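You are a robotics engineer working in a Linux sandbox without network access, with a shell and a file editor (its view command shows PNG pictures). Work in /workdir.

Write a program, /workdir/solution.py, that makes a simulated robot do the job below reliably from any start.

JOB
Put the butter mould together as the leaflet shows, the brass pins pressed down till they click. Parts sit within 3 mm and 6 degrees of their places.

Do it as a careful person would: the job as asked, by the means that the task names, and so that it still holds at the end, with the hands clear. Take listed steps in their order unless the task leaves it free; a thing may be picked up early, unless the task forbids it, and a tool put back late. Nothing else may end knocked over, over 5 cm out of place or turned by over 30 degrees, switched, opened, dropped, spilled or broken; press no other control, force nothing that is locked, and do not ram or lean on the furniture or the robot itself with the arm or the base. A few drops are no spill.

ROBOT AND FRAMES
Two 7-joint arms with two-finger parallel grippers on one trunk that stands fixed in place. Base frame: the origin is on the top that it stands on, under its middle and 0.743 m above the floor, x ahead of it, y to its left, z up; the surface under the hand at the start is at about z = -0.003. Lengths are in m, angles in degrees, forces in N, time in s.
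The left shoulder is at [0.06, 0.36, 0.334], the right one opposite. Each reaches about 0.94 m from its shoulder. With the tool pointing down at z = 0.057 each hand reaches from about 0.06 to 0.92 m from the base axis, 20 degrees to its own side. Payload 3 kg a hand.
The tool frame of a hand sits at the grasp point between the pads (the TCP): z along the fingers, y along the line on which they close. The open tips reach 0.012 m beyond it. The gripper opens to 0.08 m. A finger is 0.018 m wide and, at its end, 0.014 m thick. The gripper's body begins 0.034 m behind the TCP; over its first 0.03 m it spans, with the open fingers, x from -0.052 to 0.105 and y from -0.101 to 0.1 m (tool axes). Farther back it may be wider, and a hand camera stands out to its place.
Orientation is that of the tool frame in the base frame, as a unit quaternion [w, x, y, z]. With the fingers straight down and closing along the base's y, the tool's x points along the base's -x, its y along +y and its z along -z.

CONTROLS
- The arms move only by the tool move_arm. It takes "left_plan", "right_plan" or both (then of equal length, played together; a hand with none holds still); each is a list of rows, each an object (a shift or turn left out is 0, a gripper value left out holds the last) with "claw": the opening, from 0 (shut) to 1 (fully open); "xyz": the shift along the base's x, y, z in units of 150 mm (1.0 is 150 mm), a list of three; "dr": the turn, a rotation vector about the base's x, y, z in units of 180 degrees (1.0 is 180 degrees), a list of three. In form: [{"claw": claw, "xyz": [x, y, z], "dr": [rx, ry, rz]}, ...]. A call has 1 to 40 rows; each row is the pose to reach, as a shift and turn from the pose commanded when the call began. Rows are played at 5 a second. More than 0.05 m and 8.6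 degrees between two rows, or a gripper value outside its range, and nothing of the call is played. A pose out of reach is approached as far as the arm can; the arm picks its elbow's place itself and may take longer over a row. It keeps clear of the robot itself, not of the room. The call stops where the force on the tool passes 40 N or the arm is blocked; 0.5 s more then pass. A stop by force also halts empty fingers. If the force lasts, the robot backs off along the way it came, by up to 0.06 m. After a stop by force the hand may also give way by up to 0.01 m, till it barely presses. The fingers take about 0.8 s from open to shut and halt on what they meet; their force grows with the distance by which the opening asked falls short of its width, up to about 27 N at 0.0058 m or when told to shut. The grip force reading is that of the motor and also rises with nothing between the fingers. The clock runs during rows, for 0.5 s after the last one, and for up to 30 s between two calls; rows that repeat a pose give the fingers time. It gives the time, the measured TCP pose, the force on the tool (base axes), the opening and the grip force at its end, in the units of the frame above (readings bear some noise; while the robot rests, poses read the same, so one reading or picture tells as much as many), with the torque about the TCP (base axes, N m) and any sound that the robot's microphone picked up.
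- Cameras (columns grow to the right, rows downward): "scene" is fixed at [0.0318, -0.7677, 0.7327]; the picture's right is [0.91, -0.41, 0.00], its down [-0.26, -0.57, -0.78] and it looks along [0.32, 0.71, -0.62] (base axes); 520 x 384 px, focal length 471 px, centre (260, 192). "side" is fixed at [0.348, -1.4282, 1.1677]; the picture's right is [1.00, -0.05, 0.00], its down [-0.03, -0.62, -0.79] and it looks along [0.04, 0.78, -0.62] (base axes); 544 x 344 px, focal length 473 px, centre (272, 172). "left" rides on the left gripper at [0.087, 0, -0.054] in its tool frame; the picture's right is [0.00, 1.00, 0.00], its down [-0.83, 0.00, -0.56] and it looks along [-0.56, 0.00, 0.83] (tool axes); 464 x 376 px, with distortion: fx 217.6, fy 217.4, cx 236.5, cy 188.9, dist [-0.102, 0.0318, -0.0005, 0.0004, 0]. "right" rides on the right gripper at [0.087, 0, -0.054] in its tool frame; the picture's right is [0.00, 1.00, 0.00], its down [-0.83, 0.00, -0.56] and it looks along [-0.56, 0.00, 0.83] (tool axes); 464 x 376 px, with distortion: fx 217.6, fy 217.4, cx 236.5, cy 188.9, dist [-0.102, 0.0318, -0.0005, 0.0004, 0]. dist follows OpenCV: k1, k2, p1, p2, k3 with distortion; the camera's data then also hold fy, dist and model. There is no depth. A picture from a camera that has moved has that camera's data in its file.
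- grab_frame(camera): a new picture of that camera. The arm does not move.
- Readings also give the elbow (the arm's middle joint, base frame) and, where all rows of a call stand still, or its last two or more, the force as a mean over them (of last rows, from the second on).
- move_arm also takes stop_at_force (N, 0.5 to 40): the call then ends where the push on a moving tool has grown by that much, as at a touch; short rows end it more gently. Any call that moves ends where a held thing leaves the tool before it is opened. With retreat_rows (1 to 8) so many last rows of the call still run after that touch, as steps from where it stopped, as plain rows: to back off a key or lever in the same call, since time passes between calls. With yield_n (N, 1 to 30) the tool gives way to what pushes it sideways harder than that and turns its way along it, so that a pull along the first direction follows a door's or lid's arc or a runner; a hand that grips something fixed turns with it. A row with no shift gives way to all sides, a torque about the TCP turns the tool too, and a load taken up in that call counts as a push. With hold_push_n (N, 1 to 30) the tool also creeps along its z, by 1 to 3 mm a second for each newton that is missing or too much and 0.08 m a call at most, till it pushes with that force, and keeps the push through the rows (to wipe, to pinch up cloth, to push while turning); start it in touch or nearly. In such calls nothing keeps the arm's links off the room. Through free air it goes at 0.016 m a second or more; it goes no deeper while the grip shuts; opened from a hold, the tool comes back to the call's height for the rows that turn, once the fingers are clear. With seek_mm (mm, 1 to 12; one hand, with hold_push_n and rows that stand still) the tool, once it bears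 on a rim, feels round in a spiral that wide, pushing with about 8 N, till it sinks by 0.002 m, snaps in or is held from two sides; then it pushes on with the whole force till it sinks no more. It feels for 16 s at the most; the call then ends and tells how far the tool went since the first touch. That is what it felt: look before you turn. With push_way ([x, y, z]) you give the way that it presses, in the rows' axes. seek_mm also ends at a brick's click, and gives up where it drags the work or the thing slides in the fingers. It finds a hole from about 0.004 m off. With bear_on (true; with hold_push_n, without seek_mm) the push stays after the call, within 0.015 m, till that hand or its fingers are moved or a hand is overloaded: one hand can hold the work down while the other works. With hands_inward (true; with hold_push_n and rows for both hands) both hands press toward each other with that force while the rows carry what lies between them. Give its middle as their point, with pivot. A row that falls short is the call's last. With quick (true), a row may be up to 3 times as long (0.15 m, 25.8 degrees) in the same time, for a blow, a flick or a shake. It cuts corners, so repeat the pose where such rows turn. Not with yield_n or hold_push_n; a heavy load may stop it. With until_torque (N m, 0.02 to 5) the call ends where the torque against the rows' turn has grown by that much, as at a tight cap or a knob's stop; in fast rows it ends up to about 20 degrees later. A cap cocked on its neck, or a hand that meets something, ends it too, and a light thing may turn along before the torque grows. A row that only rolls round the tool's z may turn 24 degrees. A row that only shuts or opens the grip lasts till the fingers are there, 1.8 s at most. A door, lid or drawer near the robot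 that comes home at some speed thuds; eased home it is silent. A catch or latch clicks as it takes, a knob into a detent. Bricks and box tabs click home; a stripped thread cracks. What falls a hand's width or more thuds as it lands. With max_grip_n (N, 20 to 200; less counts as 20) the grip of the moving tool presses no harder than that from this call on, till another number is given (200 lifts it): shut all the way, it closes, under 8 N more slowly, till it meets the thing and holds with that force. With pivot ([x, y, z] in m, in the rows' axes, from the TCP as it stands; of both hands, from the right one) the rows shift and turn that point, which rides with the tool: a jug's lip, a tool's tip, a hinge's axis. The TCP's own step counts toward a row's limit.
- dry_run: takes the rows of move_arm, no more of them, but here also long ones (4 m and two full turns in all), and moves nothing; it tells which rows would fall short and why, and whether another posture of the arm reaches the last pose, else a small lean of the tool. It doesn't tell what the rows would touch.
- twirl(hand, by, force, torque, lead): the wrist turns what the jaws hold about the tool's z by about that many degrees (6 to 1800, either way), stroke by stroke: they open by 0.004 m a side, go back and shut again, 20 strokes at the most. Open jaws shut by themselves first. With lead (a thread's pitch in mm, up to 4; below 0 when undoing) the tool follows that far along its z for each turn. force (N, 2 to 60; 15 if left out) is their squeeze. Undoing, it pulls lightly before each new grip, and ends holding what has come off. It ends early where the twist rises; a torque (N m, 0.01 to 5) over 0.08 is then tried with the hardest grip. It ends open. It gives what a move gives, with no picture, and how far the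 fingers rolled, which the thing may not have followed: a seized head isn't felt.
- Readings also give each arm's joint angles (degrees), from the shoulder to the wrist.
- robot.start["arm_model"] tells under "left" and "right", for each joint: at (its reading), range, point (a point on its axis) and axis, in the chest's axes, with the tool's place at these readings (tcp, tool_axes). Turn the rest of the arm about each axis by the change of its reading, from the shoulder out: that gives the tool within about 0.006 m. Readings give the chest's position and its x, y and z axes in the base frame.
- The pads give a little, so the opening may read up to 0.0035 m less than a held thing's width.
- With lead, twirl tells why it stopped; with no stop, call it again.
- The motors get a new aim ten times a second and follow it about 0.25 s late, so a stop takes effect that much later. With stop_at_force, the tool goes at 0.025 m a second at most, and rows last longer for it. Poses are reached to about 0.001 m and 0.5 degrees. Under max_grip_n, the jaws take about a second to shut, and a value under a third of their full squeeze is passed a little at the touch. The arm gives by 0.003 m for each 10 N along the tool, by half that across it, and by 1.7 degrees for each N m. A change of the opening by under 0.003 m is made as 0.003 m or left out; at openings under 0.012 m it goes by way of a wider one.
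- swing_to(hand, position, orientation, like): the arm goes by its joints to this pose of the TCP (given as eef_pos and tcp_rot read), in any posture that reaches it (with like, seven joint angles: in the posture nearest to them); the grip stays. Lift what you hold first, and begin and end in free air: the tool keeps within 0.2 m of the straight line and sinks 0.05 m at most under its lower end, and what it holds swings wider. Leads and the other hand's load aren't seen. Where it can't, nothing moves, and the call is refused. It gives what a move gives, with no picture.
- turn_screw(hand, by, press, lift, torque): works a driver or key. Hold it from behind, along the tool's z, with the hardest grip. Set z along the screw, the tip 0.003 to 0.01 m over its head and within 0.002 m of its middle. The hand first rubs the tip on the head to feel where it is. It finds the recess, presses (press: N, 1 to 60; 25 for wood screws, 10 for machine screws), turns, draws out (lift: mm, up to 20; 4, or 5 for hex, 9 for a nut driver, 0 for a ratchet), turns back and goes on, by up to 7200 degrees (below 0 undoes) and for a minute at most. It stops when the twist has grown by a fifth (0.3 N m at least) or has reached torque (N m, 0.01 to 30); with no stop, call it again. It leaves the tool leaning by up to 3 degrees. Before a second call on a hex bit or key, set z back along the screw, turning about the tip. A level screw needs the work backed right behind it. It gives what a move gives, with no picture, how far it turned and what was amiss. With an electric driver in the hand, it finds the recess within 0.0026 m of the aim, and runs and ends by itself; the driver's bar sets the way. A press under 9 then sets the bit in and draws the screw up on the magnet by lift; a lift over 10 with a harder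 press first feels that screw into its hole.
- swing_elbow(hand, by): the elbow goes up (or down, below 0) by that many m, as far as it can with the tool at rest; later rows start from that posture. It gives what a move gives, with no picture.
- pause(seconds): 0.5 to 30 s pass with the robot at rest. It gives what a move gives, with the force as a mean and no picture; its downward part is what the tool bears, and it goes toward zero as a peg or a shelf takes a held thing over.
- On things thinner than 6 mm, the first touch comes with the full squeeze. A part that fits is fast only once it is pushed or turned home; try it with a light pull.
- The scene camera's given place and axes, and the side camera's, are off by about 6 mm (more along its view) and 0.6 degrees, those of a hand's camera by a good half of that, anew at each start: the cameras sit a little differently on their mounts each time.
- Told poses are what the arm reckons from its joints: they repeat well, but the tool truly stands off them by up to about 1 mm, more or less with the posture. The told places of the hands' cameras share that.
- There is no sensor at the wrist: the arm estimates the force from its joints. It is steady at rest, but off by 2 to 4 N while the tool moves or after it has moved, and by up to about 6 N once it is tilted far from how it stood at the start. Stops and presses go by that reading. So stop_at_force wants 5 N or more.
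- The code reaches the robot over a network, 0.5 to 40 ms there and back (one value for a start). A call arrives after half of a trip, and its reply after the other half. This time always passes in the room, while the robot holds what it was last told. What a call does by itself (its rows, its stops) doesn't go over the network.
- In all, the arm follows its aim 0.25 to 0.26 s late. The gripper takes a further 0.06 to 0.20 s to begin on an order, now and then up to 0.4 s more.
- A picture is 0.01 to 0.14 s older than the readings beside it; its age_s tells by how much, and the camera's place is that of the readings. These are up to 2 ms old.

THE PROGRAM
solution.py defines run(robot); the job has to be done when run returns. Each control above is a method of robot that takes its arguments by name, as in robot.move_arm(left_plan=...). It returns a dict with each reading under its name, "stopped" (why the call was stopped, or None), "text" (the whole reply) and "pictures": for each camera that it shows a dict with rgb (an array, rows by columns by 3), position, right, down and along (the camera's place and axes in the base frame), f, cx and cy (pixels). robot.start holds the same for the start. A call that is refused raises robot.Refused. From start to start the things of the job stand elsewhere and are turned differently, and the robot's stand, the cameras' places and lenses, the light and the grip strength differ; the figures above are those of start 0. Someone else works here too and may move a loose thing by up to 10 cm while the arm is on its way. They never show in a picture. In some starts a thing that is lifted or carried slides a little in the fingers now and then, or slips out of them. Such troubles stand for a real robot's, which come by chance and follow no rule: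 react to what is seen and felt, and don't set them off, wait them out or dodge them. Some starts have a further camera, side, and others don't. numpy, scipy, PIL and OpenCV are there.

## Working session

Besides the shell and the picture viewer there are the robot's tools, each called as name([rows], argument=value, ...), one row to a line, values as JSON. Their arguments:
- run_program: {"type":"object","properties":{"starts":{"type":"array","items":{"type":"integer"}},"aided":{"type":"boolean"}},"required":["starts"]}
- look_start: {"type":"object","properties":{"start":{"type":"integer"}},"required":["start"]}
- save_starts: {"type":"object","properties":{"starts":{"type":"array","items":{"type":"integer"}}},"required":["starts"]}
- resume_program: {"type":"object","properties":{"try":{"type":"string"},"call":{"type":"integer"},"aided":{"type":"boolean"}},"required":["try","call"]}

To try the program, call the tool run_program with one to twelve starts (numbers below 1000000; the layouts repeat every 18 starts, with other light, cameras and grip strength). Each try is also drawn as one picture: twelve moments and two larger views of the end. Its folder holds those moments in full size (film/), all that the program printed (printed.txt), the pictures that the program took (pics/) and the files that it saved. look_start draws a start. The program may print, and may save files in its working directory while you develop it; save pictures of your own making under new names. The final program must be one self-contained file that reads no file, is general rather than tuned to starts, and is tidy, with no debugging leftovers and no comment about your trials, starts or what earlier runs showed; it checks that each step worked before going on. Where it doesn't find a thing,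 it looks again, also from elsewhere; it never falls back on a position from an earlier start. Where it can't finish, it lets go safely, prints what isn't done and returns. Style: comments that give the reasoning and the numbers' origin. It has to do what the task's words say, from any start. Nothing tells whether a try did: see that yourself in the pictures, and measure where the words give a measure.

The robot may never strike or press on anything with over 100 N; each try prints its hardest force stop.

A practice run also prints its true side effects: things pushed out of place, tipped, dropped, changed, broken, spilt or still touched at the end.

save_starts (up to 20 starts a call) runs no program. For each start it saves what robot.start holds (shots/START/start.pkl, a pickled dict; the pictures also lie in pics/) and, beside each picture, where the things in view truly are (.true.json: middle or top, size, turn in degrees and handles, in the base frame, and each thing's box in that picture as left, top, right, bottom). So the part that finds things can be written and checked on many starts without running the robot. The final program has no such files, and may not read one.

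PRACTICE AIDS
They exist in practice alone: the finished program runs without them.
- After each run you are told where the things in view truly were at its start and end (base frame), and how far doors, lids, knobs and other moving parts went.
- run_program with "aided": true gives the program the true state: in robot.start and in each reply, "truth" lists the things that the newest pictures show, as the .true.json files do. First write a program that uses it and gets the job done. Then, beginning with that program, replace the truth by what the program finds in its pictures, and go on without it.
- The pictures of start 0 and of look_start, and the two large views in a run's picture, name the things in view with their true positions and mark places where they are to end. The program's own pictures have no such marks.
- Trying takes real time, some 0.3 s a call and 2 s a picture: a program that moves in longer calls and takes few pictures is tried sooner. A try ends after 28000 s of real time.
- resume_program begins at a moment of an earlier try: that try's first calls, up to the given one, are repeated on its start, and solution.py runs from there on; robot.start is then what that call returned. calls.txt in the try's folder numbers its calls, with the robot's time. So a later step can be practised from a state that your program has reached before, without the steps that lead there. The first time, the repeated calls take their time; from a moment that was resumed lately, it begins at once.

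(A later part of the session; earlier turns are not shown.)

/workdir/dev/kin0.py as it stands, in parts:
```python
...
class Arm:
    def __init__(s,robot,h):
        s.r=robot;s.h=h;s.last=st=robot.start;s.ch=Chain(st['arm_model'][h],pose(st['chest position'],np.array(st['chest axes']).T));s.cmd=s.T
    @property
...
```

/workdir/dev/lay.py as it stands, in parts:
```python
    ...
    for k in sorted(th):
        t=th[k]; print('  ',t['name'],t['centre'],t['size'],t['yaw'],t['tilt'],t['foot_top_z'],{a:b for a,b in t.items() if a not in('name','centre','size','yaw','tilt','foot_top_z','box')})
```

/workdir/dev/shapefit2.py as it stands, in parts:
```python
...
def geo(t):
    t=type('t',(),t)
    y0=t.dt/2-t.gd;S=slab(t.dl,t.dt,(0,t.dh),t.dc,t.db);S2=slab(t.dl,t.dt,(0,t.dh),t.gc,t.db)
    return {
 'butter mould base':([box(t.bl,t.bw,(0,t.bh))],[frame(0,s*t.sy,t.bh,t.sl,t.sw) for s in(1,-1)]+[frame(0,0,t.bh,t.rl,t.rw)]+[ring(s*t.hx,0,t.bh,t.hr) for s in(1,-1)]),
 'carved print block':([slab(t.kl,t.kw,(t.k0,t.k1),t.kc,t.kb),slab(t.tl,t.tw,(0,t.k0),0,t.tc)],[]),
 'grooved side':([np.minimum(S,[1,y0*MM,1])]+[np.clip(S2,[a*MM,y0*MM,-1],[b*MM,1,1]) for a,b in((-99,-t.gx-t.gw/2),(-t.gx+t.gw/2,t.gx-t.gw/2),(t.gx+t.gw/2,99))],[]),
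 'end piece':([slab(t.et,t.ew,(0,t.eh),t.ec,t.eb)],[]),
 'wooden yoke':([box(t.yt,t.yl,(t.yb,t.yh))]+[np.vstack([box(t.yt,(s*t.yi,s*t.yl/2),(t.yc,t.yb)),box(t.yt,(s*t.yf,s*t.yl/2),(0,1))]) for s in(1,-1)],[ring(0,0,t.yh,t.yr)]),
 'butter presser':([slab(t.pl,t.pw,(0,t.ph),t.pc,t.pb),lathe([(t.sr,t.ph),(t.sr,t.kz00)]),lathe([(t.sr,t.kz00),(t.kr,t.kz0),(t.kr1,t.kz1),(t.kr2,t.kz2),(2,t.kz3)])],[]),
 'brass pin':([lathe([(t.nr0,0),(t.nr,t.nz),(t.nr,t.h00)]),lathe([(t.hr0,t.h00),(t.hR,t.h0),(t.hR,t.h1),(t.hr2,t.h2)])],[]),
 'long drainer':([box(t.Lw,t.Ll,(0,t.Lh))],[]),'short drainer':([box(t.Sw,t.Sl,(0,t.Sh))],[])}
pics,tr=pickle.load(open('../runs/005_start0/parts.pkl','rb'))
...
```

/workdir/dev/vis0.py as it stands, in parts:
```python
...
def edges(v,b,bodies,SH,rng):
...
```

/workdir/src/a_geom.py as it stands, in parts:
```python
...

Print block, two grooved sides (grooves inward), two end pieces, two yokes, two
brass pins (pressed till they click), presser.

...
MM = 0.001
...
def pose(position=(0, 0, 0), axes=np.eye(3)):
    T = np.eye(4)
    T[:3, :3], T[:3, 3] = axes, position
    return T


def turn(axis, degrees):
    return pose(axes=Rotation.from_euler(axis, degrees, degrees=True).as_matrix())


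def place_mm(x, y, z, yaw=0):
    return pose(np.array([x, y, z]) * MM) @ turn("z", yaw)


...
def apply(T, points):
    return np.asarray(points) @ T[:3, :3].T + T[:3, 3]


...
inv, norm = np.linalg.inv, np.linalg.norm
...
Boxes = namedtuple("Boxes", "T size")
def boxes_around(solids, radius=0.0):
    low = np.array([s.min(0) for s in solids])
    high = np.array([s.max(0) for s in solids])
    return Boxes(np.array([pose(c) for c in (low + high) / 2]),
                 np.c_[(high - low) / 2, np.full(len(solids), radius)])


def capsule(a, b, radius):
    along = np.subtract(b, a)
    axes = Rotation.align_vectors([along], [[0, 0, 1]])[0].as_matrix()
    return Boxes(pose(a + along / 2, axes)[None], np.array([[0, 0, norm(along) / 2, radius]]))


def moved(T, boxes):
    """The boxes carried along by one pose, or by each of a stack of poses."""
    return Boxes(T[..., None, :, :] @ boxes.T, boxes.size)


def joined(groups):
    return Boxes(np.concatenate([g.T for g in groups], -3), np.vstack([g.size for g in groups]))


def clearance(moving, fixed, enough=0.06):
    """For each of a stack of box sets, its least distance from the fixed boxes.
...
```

View /workdir/dev/a.png

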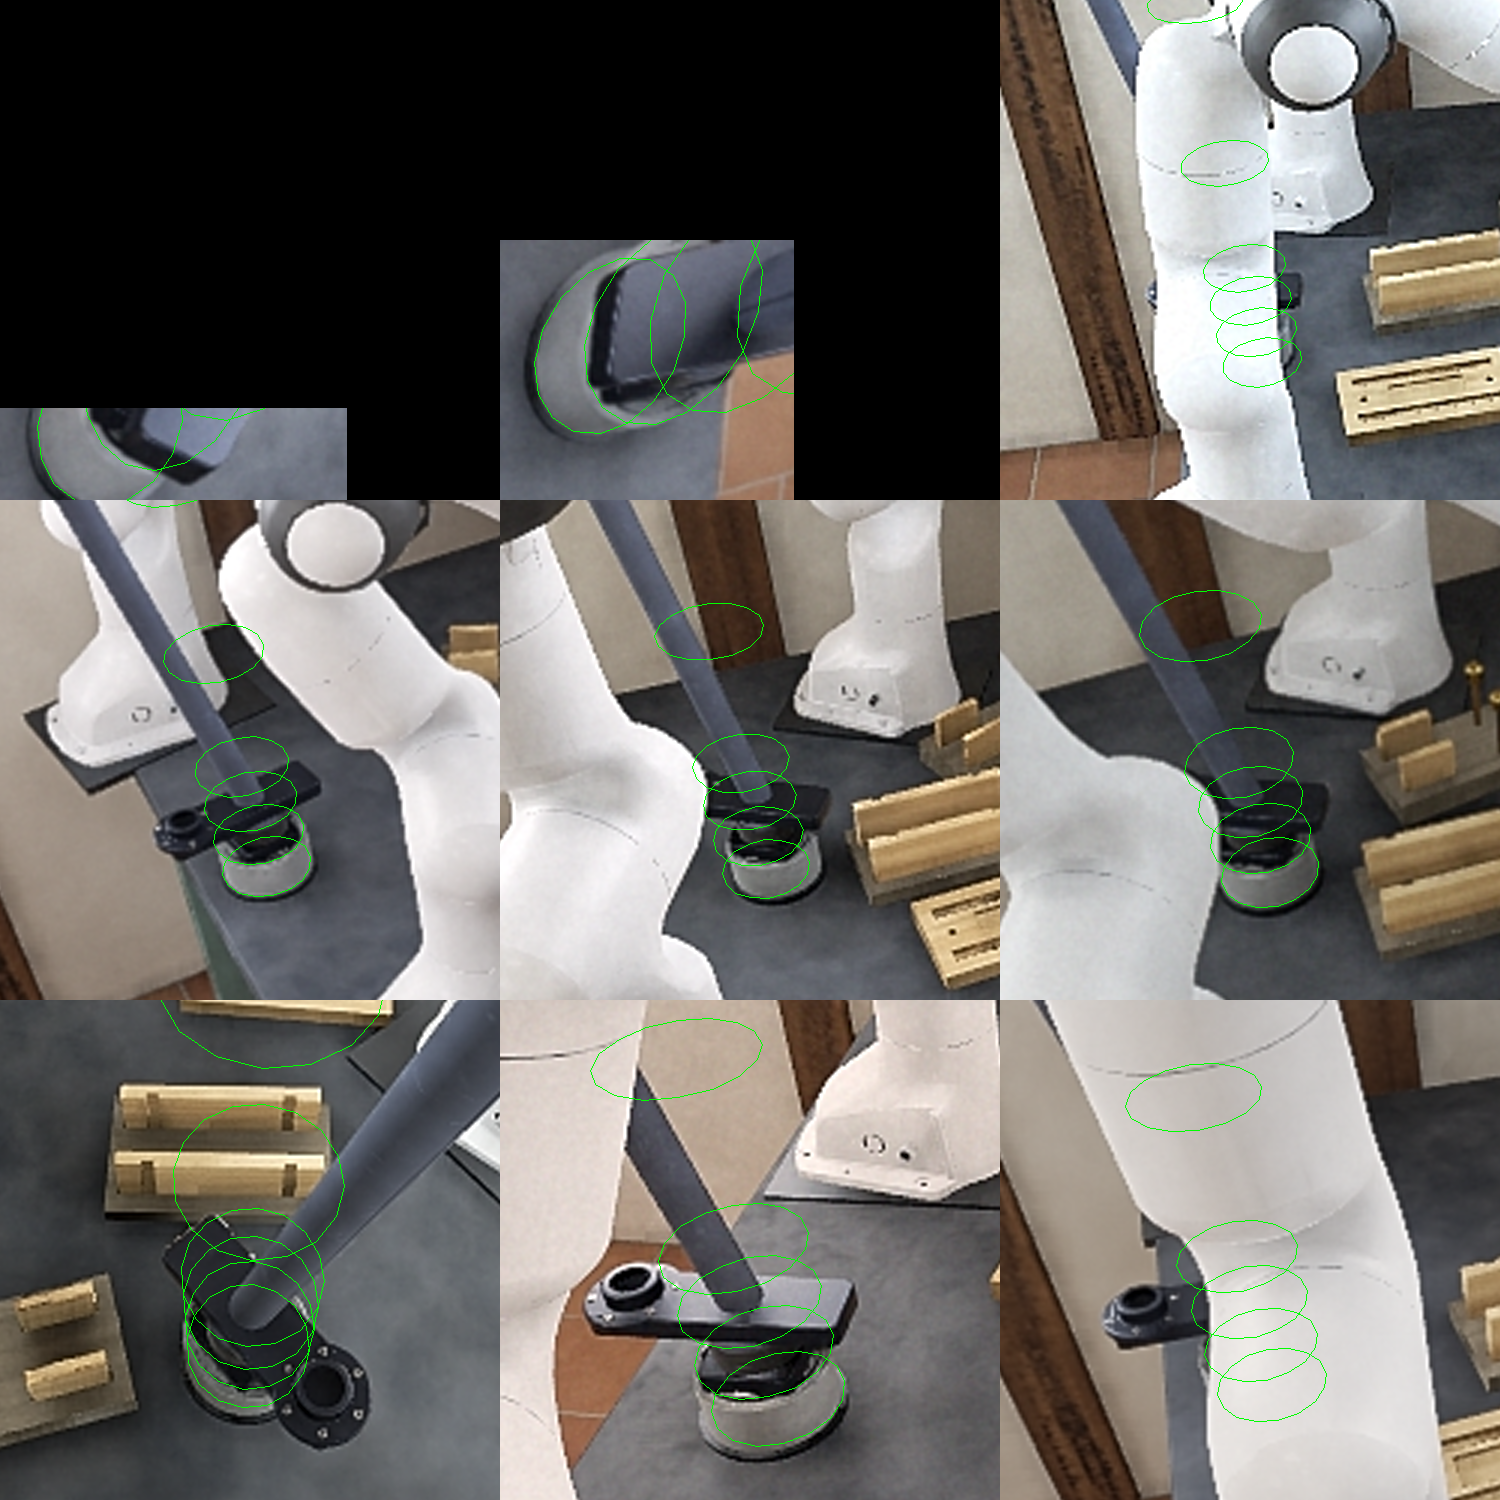

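```bash
cd /workdir/src
cat > b_shapes.py <<'E'
# ---------------------------------------------------------------------------
# The things. Their measured sizes are in mm, the origin is the middle of the foot.
# ---------------------------------------------------------------------------

def cuboid(*ranges):
    """Corners of a box; a range is (from, to), or a width about zero."""
    spans = [r if np.ndim(r) else (-r / 2, r / 2) for r in ranges]
    return np.array(list(itertools.product(*spans))) * MM


def rectangle(length, width, z, x=0, y=0):
    corners = ((1, 1), (-1, 1), (-1, -1), (1, -1))
    return np.array([(x + i * length / 2, y + j * width / 2, z) for i, j in corners]) * MM


def circle(radius, z, x=0, y=0):
    a = np.radians(np.arange(0, 360, 22.5))
    return np.c_[x + radius * np.cos(a), y + radius * np.sin(a), z + 0 * a] * MM


def slab(length, width, foot, top, foot_chamfer=0, top_chamfer=0):
    levels = ((foot, foot_chamfer), (foot + foot_chamfer, 0), (top - top_chamfer, 0), (top, top_chamfer))
    return np.vstack([rectangle(length - 2 * c, width - 2 * c, z) for z, c in levels])


def turned(*profile):
    """A round solid from (radius, height) pairs."""
    return np.vstack([circle(r, z) for r, z in profile])


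class Shape:
    """Convex solids, and the outlines of holes in their top (marks)."""

    def __init__(self, name, colour, solids, marks=(), grip=None, is_round=False):
        self.name, self.colour, self.solids = name, colour, solids
        self.grip, self.is_round = grip, is_round  # the box that fingers take; round about z?
        self.boxes = boxes_around(solids)
        self.corners = np.vstack(solids)
        self.planes, edges = [], []
        hulls = [ConvexHull(points) for points in solids]
        for index, hull in enumerate(hulls):
            self.planes.append(np.unique(hull.equations.round(6), axis=0))
            for face, neighbours in enumerate(hull.neighbors):
                for k, other in enumerate(neighbours):
                    normals = hull.equations[[face, other], :3]
                    if other > face and normals[0] @ normals[1] < 0.9999:
                        edges.append((hull.points[np.delete(hull.simplices[face], k)], normals, index))
        for mark in marks:
            edges += [(mark[[k - 1, k]], [(0, 0, 1)] * 2, -1) for k in range(len(mark))]
        self.ends, self.normals, self.owner = (np.array(column) for column in zip(*edges))
        self.middle = np.average(self.boxes.T[:, :3, 3], axis=0, weights=[h.volume for h in hulls])

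    def outside(self, points):
        """How far the points lie outside (below zero: inside)."""
        return np.min([(points @ p[:, :3].T + p[:, 3]).max(1) for p in self.planes], 0)

    def hides(self, eye, points, margin, owner=None):
        """Which points the solids hide from the eye, other than each point's own solid."""
        hidden = np.zeros(len(points), bool)
        for index, planes in enumerate(self.planes):
            a = points @ planes[:, :3].T + planes[:, 3] - margin
            b = planes[:, :3] @ eye + planes[:, 3] - margin
            crossing = a / (a - b + 1e-12)
            enters, leaves = np.where(a > 0, crossing, 0).max(1), np.where(b > 0, crossing, 1).min(1)
            hidden |= (enters <= leaves) & ~((a > 0) & (b > 0)).any(1) & (owner != index)
        return hidden

    def outline(self, eye, step):
        """Points `step` radians apart on the edges that show: silhouette, sharp folds, marks.

        Returns them with their edges' directions and outward normals.
        """
        start, along = self.ends[:, 0], self.ends[:, 1] - self.ends[:, 0]
        sight = eye - self.ends.mean(1)
        distance = norm(sight, axis=1)
        facing = np.einsum("ijk,ik->ij", self.normals, sight) / distance[:, None]
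        sharp = ((self.normals[:, 0] * self.normals[:, 1]).sum(1) < 0.3) | (self.owner < 0)
        shows = (facing.prod(1) < 0) | (sharp & (facing > 0.12).all(1))
        angle = np.r_[0, np.cumsum(shows * norm(np.cross(along, sight), axis=1) / distance ** 2)]
        at = np.arange(step / 2, angle[-1], step)
        edge = np.searchsorted(angle, at) - 1
        points = start[edge] + along[edge] * ((at - angle[edge]) / np.diff(angle)[edge])[:, None]
        lifted = points + np.outer(self.owner[edge] < 0, (0, 0, 0.5 * MM))
        seen = ~self.hides(eye, lifted, 0.3 * MM, self.owner[edge])
        return points[seen], along[edge[seen]], self.normals[edge[seen]].sum(1)


def side_solids():
    """A 176 x 14 x 64 board less two grooves, 11 wide and 5 deep, in its +y face."""
    board = slab(176, 14, 0, 64, 1.2, 1.2)
    cuts = [((-88, -7), (88, 2)), ((-88, 2), (-66, 7)), ((-55, 2), (55, 7)), ((66, 2), (88, 7))]
    return [np.clip(board, np.r_[low, 0] * MM, np.r_[high, 64] * MM) for low, high in cuts]


BOTH = (1, -1)
BASE = Shape("base", "pale", [cuboid(210, 116, (0, 22))],
             [rectangle(93.2, 37.2, 22)] + [rectangle(177.4, 15.2, 22, y=33 * s) for s in BOTH]
             + [circle(4.6, 22, x=78 * s) for s in BOTH])
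BLOCK = Shape("print block", "red", [slab(107.6, 49.9, 5.5, 21.5, 0.3, 0.9), slab(92, 36, 0, 5.5, 1.3)],
              grip=cuboid(107.6, 49.9, (5.5, 21.5)))
SIDE = Shape("grooved side", "pale", side_solids(), grip=cuboid(176, 14, (0, 64)))
END = Shape("end piece", "pale", [slab(10, 60.8, 0, 56, 2, 2)], grip=cuboid(10, 60.8, (0, 56)))
YOKE = Shape("yoke", "red",
             [cuboid(18, 104, (20, 36))]
             + [np.vstack([cuboid(18, (40.6 * s, 52 * s), (5.7, 20)), cuboid(18, (43.4 * s, 52 * s), (0, 0))])
                for s in BOTH],
             [circle(4.6, 36)], grip=cuboid(18, 104, (20, 36)))
PIN = Shape("brass pin", "brass",
            [turned((2.4, 0), (3.9, 3.7), (3.9, 86.4)), turned((9, 86.4), (9.9, 88.3), (9.9, 102.3), (6, 105.6))],
            grip=cuboid(20, 20, (86, 105.6)), is_round=True)
PRESSER = Shape("presser", "pale",
                [slab(107, 49.3, 0, 11.6, 1.7, 0.7), turned((9, 11.6), (9, 50)),
                 turned((9, 50), (15, 58), (15, 75), (10.7, 78.5), (2, 80))],
                grip=cuboid(30, 30, (50, 80)), is_round=True)
LONG_DRAINER = Shape("long drainer", "grey", [cuboid(116, 200, (0, 20))])
SHORT_DRAINER = Shape("short drainer", "grey", [cuboid(104, 170, (0, 30))])
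# The leaflet is a board that leans back by 30 degrees on its stand; its x points away from the reader.
LEAFLET = Shape("leaflet", "white",
                [np.vstack([cuboid((-96, -90), 420, (0, 3)), cuboid((54, 60), 420, (262, 265))])])

# Where the drainers' slots hold their parts.
RACKS = {
    LONG_DRAINER: [(SIDE, place_mm(33 * s, 0, 8, 90)) for s in BOTH],
    SHORT_DRAINER: [(END, place_mm(28 * s, -40, 16)) for s in BOTH] + [(PIN, place_mm(28 * s, 50, 6)) for s in BOTH],
}

# The leaflet's steps: each kind of part with its seats on the base. The sides sink
# 8 mm into their slots, the yokes' bars rest on them, the pins' heads on the yokes.
STEPS = [
    (BLOCK, [place_mm(0, 0, 16.5)]),
    (SIDE, [place_mm(0, -33, 14), place_mm(0, 33, 14, 180)]),
    (END, [place_mm(60.5 * s, 0, 22) for s in BOTH]),
    (YOKE, [place_mm(78 * s, 0, 58) for s in BOTH]),
    (PIN, [place_mm(78 * s, 0, 8) for s in BOTH]),
    (PRESSER, [place_mm(0, 0, 38)]),
]


def equal_turns(shape):
    """The turns about its own z that leave a part looking and fitting the same."""
    step = {SIDE: 360, SHORT_DRAINER: 360, LEAFLET: 360, PIN: 30}.get(shape, 180)
    return [turn("z", a) for a in range(0, 360, step)]


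E
cat > d_arm.py <<'E'
# ---------------------------------------------------------------------------
# The arms
# ---------------------------------------------------------------------------

def hand_solids(opening):
    """Fingers and body of a hand in its tool frame, from the gripper's data and its looks."""
    w = opening / 2 / MM
    fingers = [cuboid(width, (w * s, (w + thick) * s), z) for s in BOTH
               for width, thick, z in ((20, 15, (-10, 12)), (21, 21, (-22, -10)), (23, 27, (-36, -22)))]
    body = [cuboid(46, 204, (-60, -34)), cuboid(64, 204, (-100, -60)), cuboid((-52, -20), 44, (-80, -45)),
            cuboid((78, 107), 26, (-78, -46)), cuboid((30, 100), 24, (-125, -70))]  # camera and its rod
    return fingers, body


def hand_boxes(opening):
    """The hand with a margin: 1 mm for the fingers, which are aimed by eye, 3 mm for the rest."""
    fingers, body = hand_solids(opening)
    return joined([boxes_around(fingers, 1 * MM), boxes_around(body, 3 * MM)])


class Chain:
    """Kinematics and bulk of one arm, from robot.start["arm_model"]. Works on stacks of postures."""

    def __init__(self, model, chest):
        self.rest, self.limits = np.radians(model["at"]), np.radians(model["range"])
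        p = self.points = apply(chest, model["point"])
        a = np.array(model["axis"]) @ chest[:3, :3].T
        a = self.axes = a / norm(a, axis=1, keepdims=True)
        self.tool = chest @ pose(model["tcp"], Rotation.from_matrix(np.transpose(model["tool_axes"])).as_matrix())
        self.shoulder = p[0]
        forearm = p[4] + a[4] * ((p[3] - p[4]) @ a[4])
        flange = self.tool[:3, 2]
        # Capsules 0.1 to 0.13 m thick round the links and joint housings, by carrying joint.
        links = [(0, capsule(p[0] - (0, 0, 0.33), p[0], 0.07)),
                 (0, capsule(p[1] - 0.07 * a[1], p[1] + 0.07 * a[1], 0.065)),
                 (1, capsule(p[1], p[2], 0.06)),
                 (2, capsule(p[3] - 0.06 * a[3], p[3] + 0.06 * a[3], 0.06)),
                 (3, capsule(forearm, p[4], 0.06)),
                 (4, capsule(p[5] - 0.08 * a[5], p[5] + 0.08 * a[5], 0.05)),
                 (6, capsule(p[6] - 0.05 * flange, p[6] - 0.14 * flange, 0.05))]
        self.carrier, self.links = [j for j, _ in links], joined([c for _, c in links])

    def shifts(self, q):
        """How each link has moved from the rest posture: (n, 7, 4, 4)."""
        angle = np.atleast_2d(q) - self.rest
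        D = np.tile(np.eye(4), (len(angle), 7, 1, 1))
        turns = Rotation.from_rotvec((angle[..., None] * self.axes).reshape(-1, 3))
        D[..., :3, :3] = turns.as_matrix().reshape(-1, 7, 3, 3)
        D[..., :3, 3] = self.points - (D[..., :3, :3] @ self.points[..., None])[..., 0]
        for j in range(1, 7):
            D[:, j] = D[:, j - 1] @ D[:, j]
        return D

    def forward(self, q):
        return self.shifts(q)[:, 6] @ self.tool

    def inverse(self, targets, lean=0.0):
        """Elbow-up postures for a stack of tool poses, and whether each is within reach.

        The spare freedom is fixed by how far the elbow leans sideways (degrees).
        Damped least squares from a plain bent arm that points at the target.
        """
        lean = np.sin(np.radians(lean)) * np.ones(len(targets))
        wrist = targets[:, :3, 3] - 0.2 * targets[:, :3, 2] - self.shoulder
        q = np.tile(np.radians([0.0, 10, 0, 130, 0, 45, 0]), (len(targets), 1))
        q[:, 0] = np.arctan2(wrist[:, 1], wrist[:, 0]) * self.axes[0, 2]
        roll = inv(self.forward(q)) @ targets
        q[:, 6] = np.arctan2(roll[:, 1, 0] - roll[:, 0, 1], roll[:, 0, 0] + roll[:, 1, 1])
        q[:, 6] *= self.axes[6] @ self.tool[:3, 2]
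        open_ = np.arange(len(q))
        for _ in range(25):
            D, goal = self.shifts(q[open_]), targets[open_]
            tool = D[:, 6] @ self.tool
            axes = (D[..., :3, :3] @ self.axes[..., None])[..., 0]
            points = (D[..., :3, :3] @ self.points[..., None])[..., 0] + D[..., :3, 3]
            twist = Rotation.from_matrix((goal @ inv(tool))[:, :3, :3]).as_rotvec()
            error = np.c_[(goal - tool)[:, :3, 3], 0.3 * twist, 0.3 * (lean[open_] - axes[:, 3, 2])]
            swivel = np.cross(axes, axes[:, 3:4])[..., 2:] * (np.arange(7) < 3)[:, None]
            J = np.concatenate([np.cross(axes, tool[:, None, :3, 3] - points), 0.3 * axes, 0.3 * swivel], 2)
            damping = (1e-5 + 0.05 * (error ** 2).sum(1))[:, None, None] * np.eye(7)
            step = np.linalg.solve(J @ J.transpose(0, 2, 1) + damping, J @ error[..., None])[..., 0]
            q[open_] += step / np.maximum(1, 2 * abs(step).max(1))[:, None]
            open_ = open_[norm(error, axis=1) > 0.2 * MM]
            if not len(open_):
                break
        centre = self.limits.mean(1)
        q = (q - centre + np.pi) % (2 * np.pi) - np.pi + centre
        good = self.spare(q) > np.radians(3)
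        good[open_] = False
        return q, good

    def spare(self, q):
        """The least angle left to a joint limit."""
        return np.minimum(q - self.limits[:, 0], self.limits[:, 1] - q).min(-1)

    def boxes(self, q, on_tool):
        D = self.shifts(q)
        links = Boxes(D[:, self.carrier] @ self.links.T, self.links.size)
        return joined([links, moved(D[:, 6] @ self.tool, on_tool)])

    def room(self, q, on_tool, obstacles):
        """Clearance of each posture from the obstacles and from the arm's own column."""
        T, size = self.boxes(q, on_tool)
        size[2:7, 3] += 0.01  # the robot places its elbow itself, so links need some play
        column = Boxes(self.links.T[:2], self.links.size[:2])
        hand = Boxes(inv(self.shifts(q)[:, :1]) @ T[:, 5:], size[5:])
        return np.minimum(clearance(Boxes(T[:, 3:], size[3:]), obstacles), clearance(hand, column) - 0.01)


def grasps(shape):
    """Ways to hold a part: tool poses in its frame, with their widths and tilts.

    The fingers come through any face of the grip box, 24 mm deep (a pad's length) or
    till 2 mm short of the far face, upright or tilted about the line they close on.
    """
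    middle, size = shape.grip.mean(0), np.ptp(shape.grip, axis=0)
    found = []
    for axes in Rotation.create_group("O").as_matrix():
        _, width, depth = abs(size @ axes)
        if width > 0.07:
            continue
        tips = pose(middle, axes) @ pose((0, 0, min(0.024, depth - 0.002) - depth / 2))
        for spin in (0, 30, 60) if shape.is_round else (0,):
            for tilt in (0, 14, -14, 27, -27, 40, -40):
                # Tilted, a corner of the 20 mm wide tip reaches deepest.
                reach = 0.012 * np.cos(np.radians(tilt)) + 0.01 * np.sin(np.radians(abs(tilt)))
                found.append((turn("z", spin) @ tips @ pose((0, 0, -reach)) @ turn("y", tilt), width, abs(tilt)))
    return [np.array(column) for column in zip(*found)]


E
cd /workdir; cat > dev/feas.py <<'E'
import pickle,time,sys
exec(''.join(open('/workdir/src/'+f).read() for f in('a_geom.py','b_shapes.py','d_arm.py')))
np.set_printoptions(suppress=True,linewidth=220)
NAMES={'butter mould base':BASE,'carved print block':BLOCK,'grooved side':SIDE,'end piece':END,'wooden yoke':YOKE,'brass pin':PIN,'butter presser':PRESSER,'long drainer':LONG_DRAINER,'short drainer':SHORT_DRAINER,'leaflet':LEAFLET}
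st=pickle.load(open('/workdir/shots/0/start.pkl','rb'))
ch={h:Chain(st['arm_model'][h],pose(st['chest position'],np.array(st['chest axes']).T)) for h in('left','right')}
TR=pickle.load(open('/workdir/dev/truth18.pkl','rb'))
LE=np.array([0,20,-20,40,-40])
def cost(c,shape,P,obs):
    G,w,tilt=grasps(shape);T=P@G;out=np.full(len(G),np.inf);info={}
    for ww in np.unique(w.round(4)):
        hb=hand_boxes(ww+.016)
        i=np.flatnonzero((w.round(4)==ww)&(T[:,2,2]<.1)&(abs(T[:,2,1])<.5))
        if len(i):i=i[clearance(moved(T[i],hb),obs)>0]
        if not len(i):continue
        H=np.array([pose((0,0,z)) for z in(0,.06,.13)])
        TT=np.broadcast_to(H[None,None]@T[i][:,None,None],(len(i),len(LE),3,4,4)).reshape(-1,4,4)
        q,ok=c.inverse(TT,np.broadcast_to(LE[None,:,None],(len(i),len(LE),3)).ravel())
        if ok.any():ok[ok]=c.room(q[ok],hb,obs)>0
        cs=np.where(ok.reshape(len(i),-1,3).all(2),abs(LE)*100+tilt[i,None],np.inf)
        out[i]=cs.min(1)
    return out
for s,th in TR.items():
    t0=time.time()
    B=[(NAMES[t['name']],pose([*t['centre'][:2],t['foot_top_z'][0]])@turn('z',t['yaw']+90*(t['name']=='leaflet'))) for t in th]
    L=[T for k,T in B if k is LEAFLET][0];base=[T for k,T in B if k is BASE][0]
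    room=[moved(L,boxes_around([cuboid(3000,3000,(-100,0)),cuboid((130,500),3000,(0,2000)),cuboid(3000,(770,1200),(0,2000))])),boxes_around([cuboid(110,110,(0,60)),cuboid((-110,70),56,(60,115))],.005),capsule(np.array([0,0,.11]),(-.12,0,.9),.03)]
    line=f'{s:2d} '
    for shape,seats in STEPS:
        for seat in seats:
            obs=joined(room+[moved(T,k.boxes) for k,T in B]);obs2=joined([obs,moved(base@seat,shape.boxes)]);best=(np.inf,'-',0)
            for h,c in ch.items():
                pl=np.min([cost(c,shape,base@seat@E,obs2) for E in equal_turns(shape)],0)
                for i,(k,T) in enumerate(B):
                    if k is shape and norm((inv(base)@T)[:2,3]/(.1,.05),np.inf)>1:
                        x=(cost(c,shape,T,obs)*100+pl)
                        pk=cost(c,shape,T,obs);x=pk//100+pl//100+pk%100
                        x=np.nan_to_num(x,nan=np.inf);j=x.argmin()
                        if x[j]<=best[0]:best=(x[j],f'{h[0]}t{pk[j]%100:.0f}/{pk[j]//100:.0f}/{pl[j]//100:.0f}' if x[j]<1e9 else'XXX',i)
            B.pop(best[2]);B.append((shape,base@seat));line+=f' {shape.name[-4:]}:{best[1].replace("t0/0/0",""):10s}'
    print(line,round(time.time()-t0),flush=True)
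E
OMP_NUM_THREADS=1 python -W ignore dev/feas.py
```

```text
 0  lock:l          side:r          side:rt14/0/0   iece:l          iece:r          yoke:l          yoke:r           pin:l           pin:l          sser:l          32
 1  lock:rt14/0/0   side:l          side:l          iece:r          iece:XXX        yoke:r          yoke:XXX         pin:r           pin:rt27/0/0   sser:l          32
 2  lock:XXX        side:r          side:r          iece:r          iece:rt27/0/0   yoke:r          yoke:XXX         pin:r           pin:l          sser:r          26
 3  lock:r          side:rt14/0/0   side:XXX        iece:l          iece:XXX        yoke:r          yoke:r           pin:l           pin:lt27/0/0   sser:r          32
 4  lock:r          side:rt14/0/0   side:l          iece:l          iece:l          yoke:r          yoke:r           pin:l           pin:lt14/0/0   sser:r          33
23  lock:r          side:lt14/0/0   side:lt14/20/0  iece:l          iece:XXX        yoke:r          yoke:r           pin:l           pin:lt27/0/0   sser:rt27/0/0   32
 6  lock:l          side:l          side:l          iece:rt27/0/0   iece:XXX        yoke:rt27/0/0   yoke:lt40/0/0    pin:rt14/0/0    pin:rt27/0/0   sser:l          30
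25  lock:rt27/0/0   side:l          side:lt40/20/0  iece:XXX        iece:XXX        yoke:rt14/0/0   yoke:XXX         pin:rt14/0/0    pin:rt27/0/0   sser:lt14/0/0   29
 8  lock:l          side:l          side:l          iece:XXX        iece:r          yoke:XXX        yoke:rt40/0/0    pin:rt27/0/0    pin:r          sser:lt0/20/0   30
 9  lock:l          side:l          side:l          iece:l          iece:l          yoke:lt27/0/0   yoke:rt14/0/0    pin:l           pin:l          sser:l          31
10  lock:r          side:r          side:XXX        iece:XXX        iece:lt27/0/0   yoke:r          yoke:XXX         pin:lt27/0/0    pin:lt27/0/0   sser:rt14/0/0   29
11  lock:l          side:l          side:l          iece:lt14/0/0   iece:rt27/0/0   yoke:XXX        yoke:rt27/0/0    pin:l           pin:l          sser:rt27/0/0   32
12  lock:XXX        side:r          side:rt14/0/0   iece:r          iece:r          yoke:XXX        yoke:r           pin:r           pin:r          sser:r          26
13  lock:r          side:r          side:rt14/0/0   iece:l          iece:XXX        yoke:r          yoke:rt14/0/0    pin:l           pin:lt27/0/0   sser:r          32
14  lock:l          side:l          side:l          iece:lt14/0/0   iece:lt0/20/0   yoke:lt40/0/0   yoke:rt27/0/0    pin:l           pin:lt14/0/0   sser:rt27/0/0   30
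15  lock:lt14/0/0   side:r          side:r          iece:l          iece:XXX        yoke:rt27/0/0   yoke:XXX         pin:l           pin:r          sser:r          25
16  lock:r          side:rt14/0/0   side:XXX        iece:XXX        iece:XXX        yoke:r          yoke:rt27/0/0    pin:lt27/0/0    pin:lt27/0/0   sser:r          27
17  lock:r          side:XXX        side:XXX        iece:XXX        iece:lt27/0/0   yoke:r          yoke:XXX         pin:lt27/0/0    pin:lt14/0/0   sser:r          29
```

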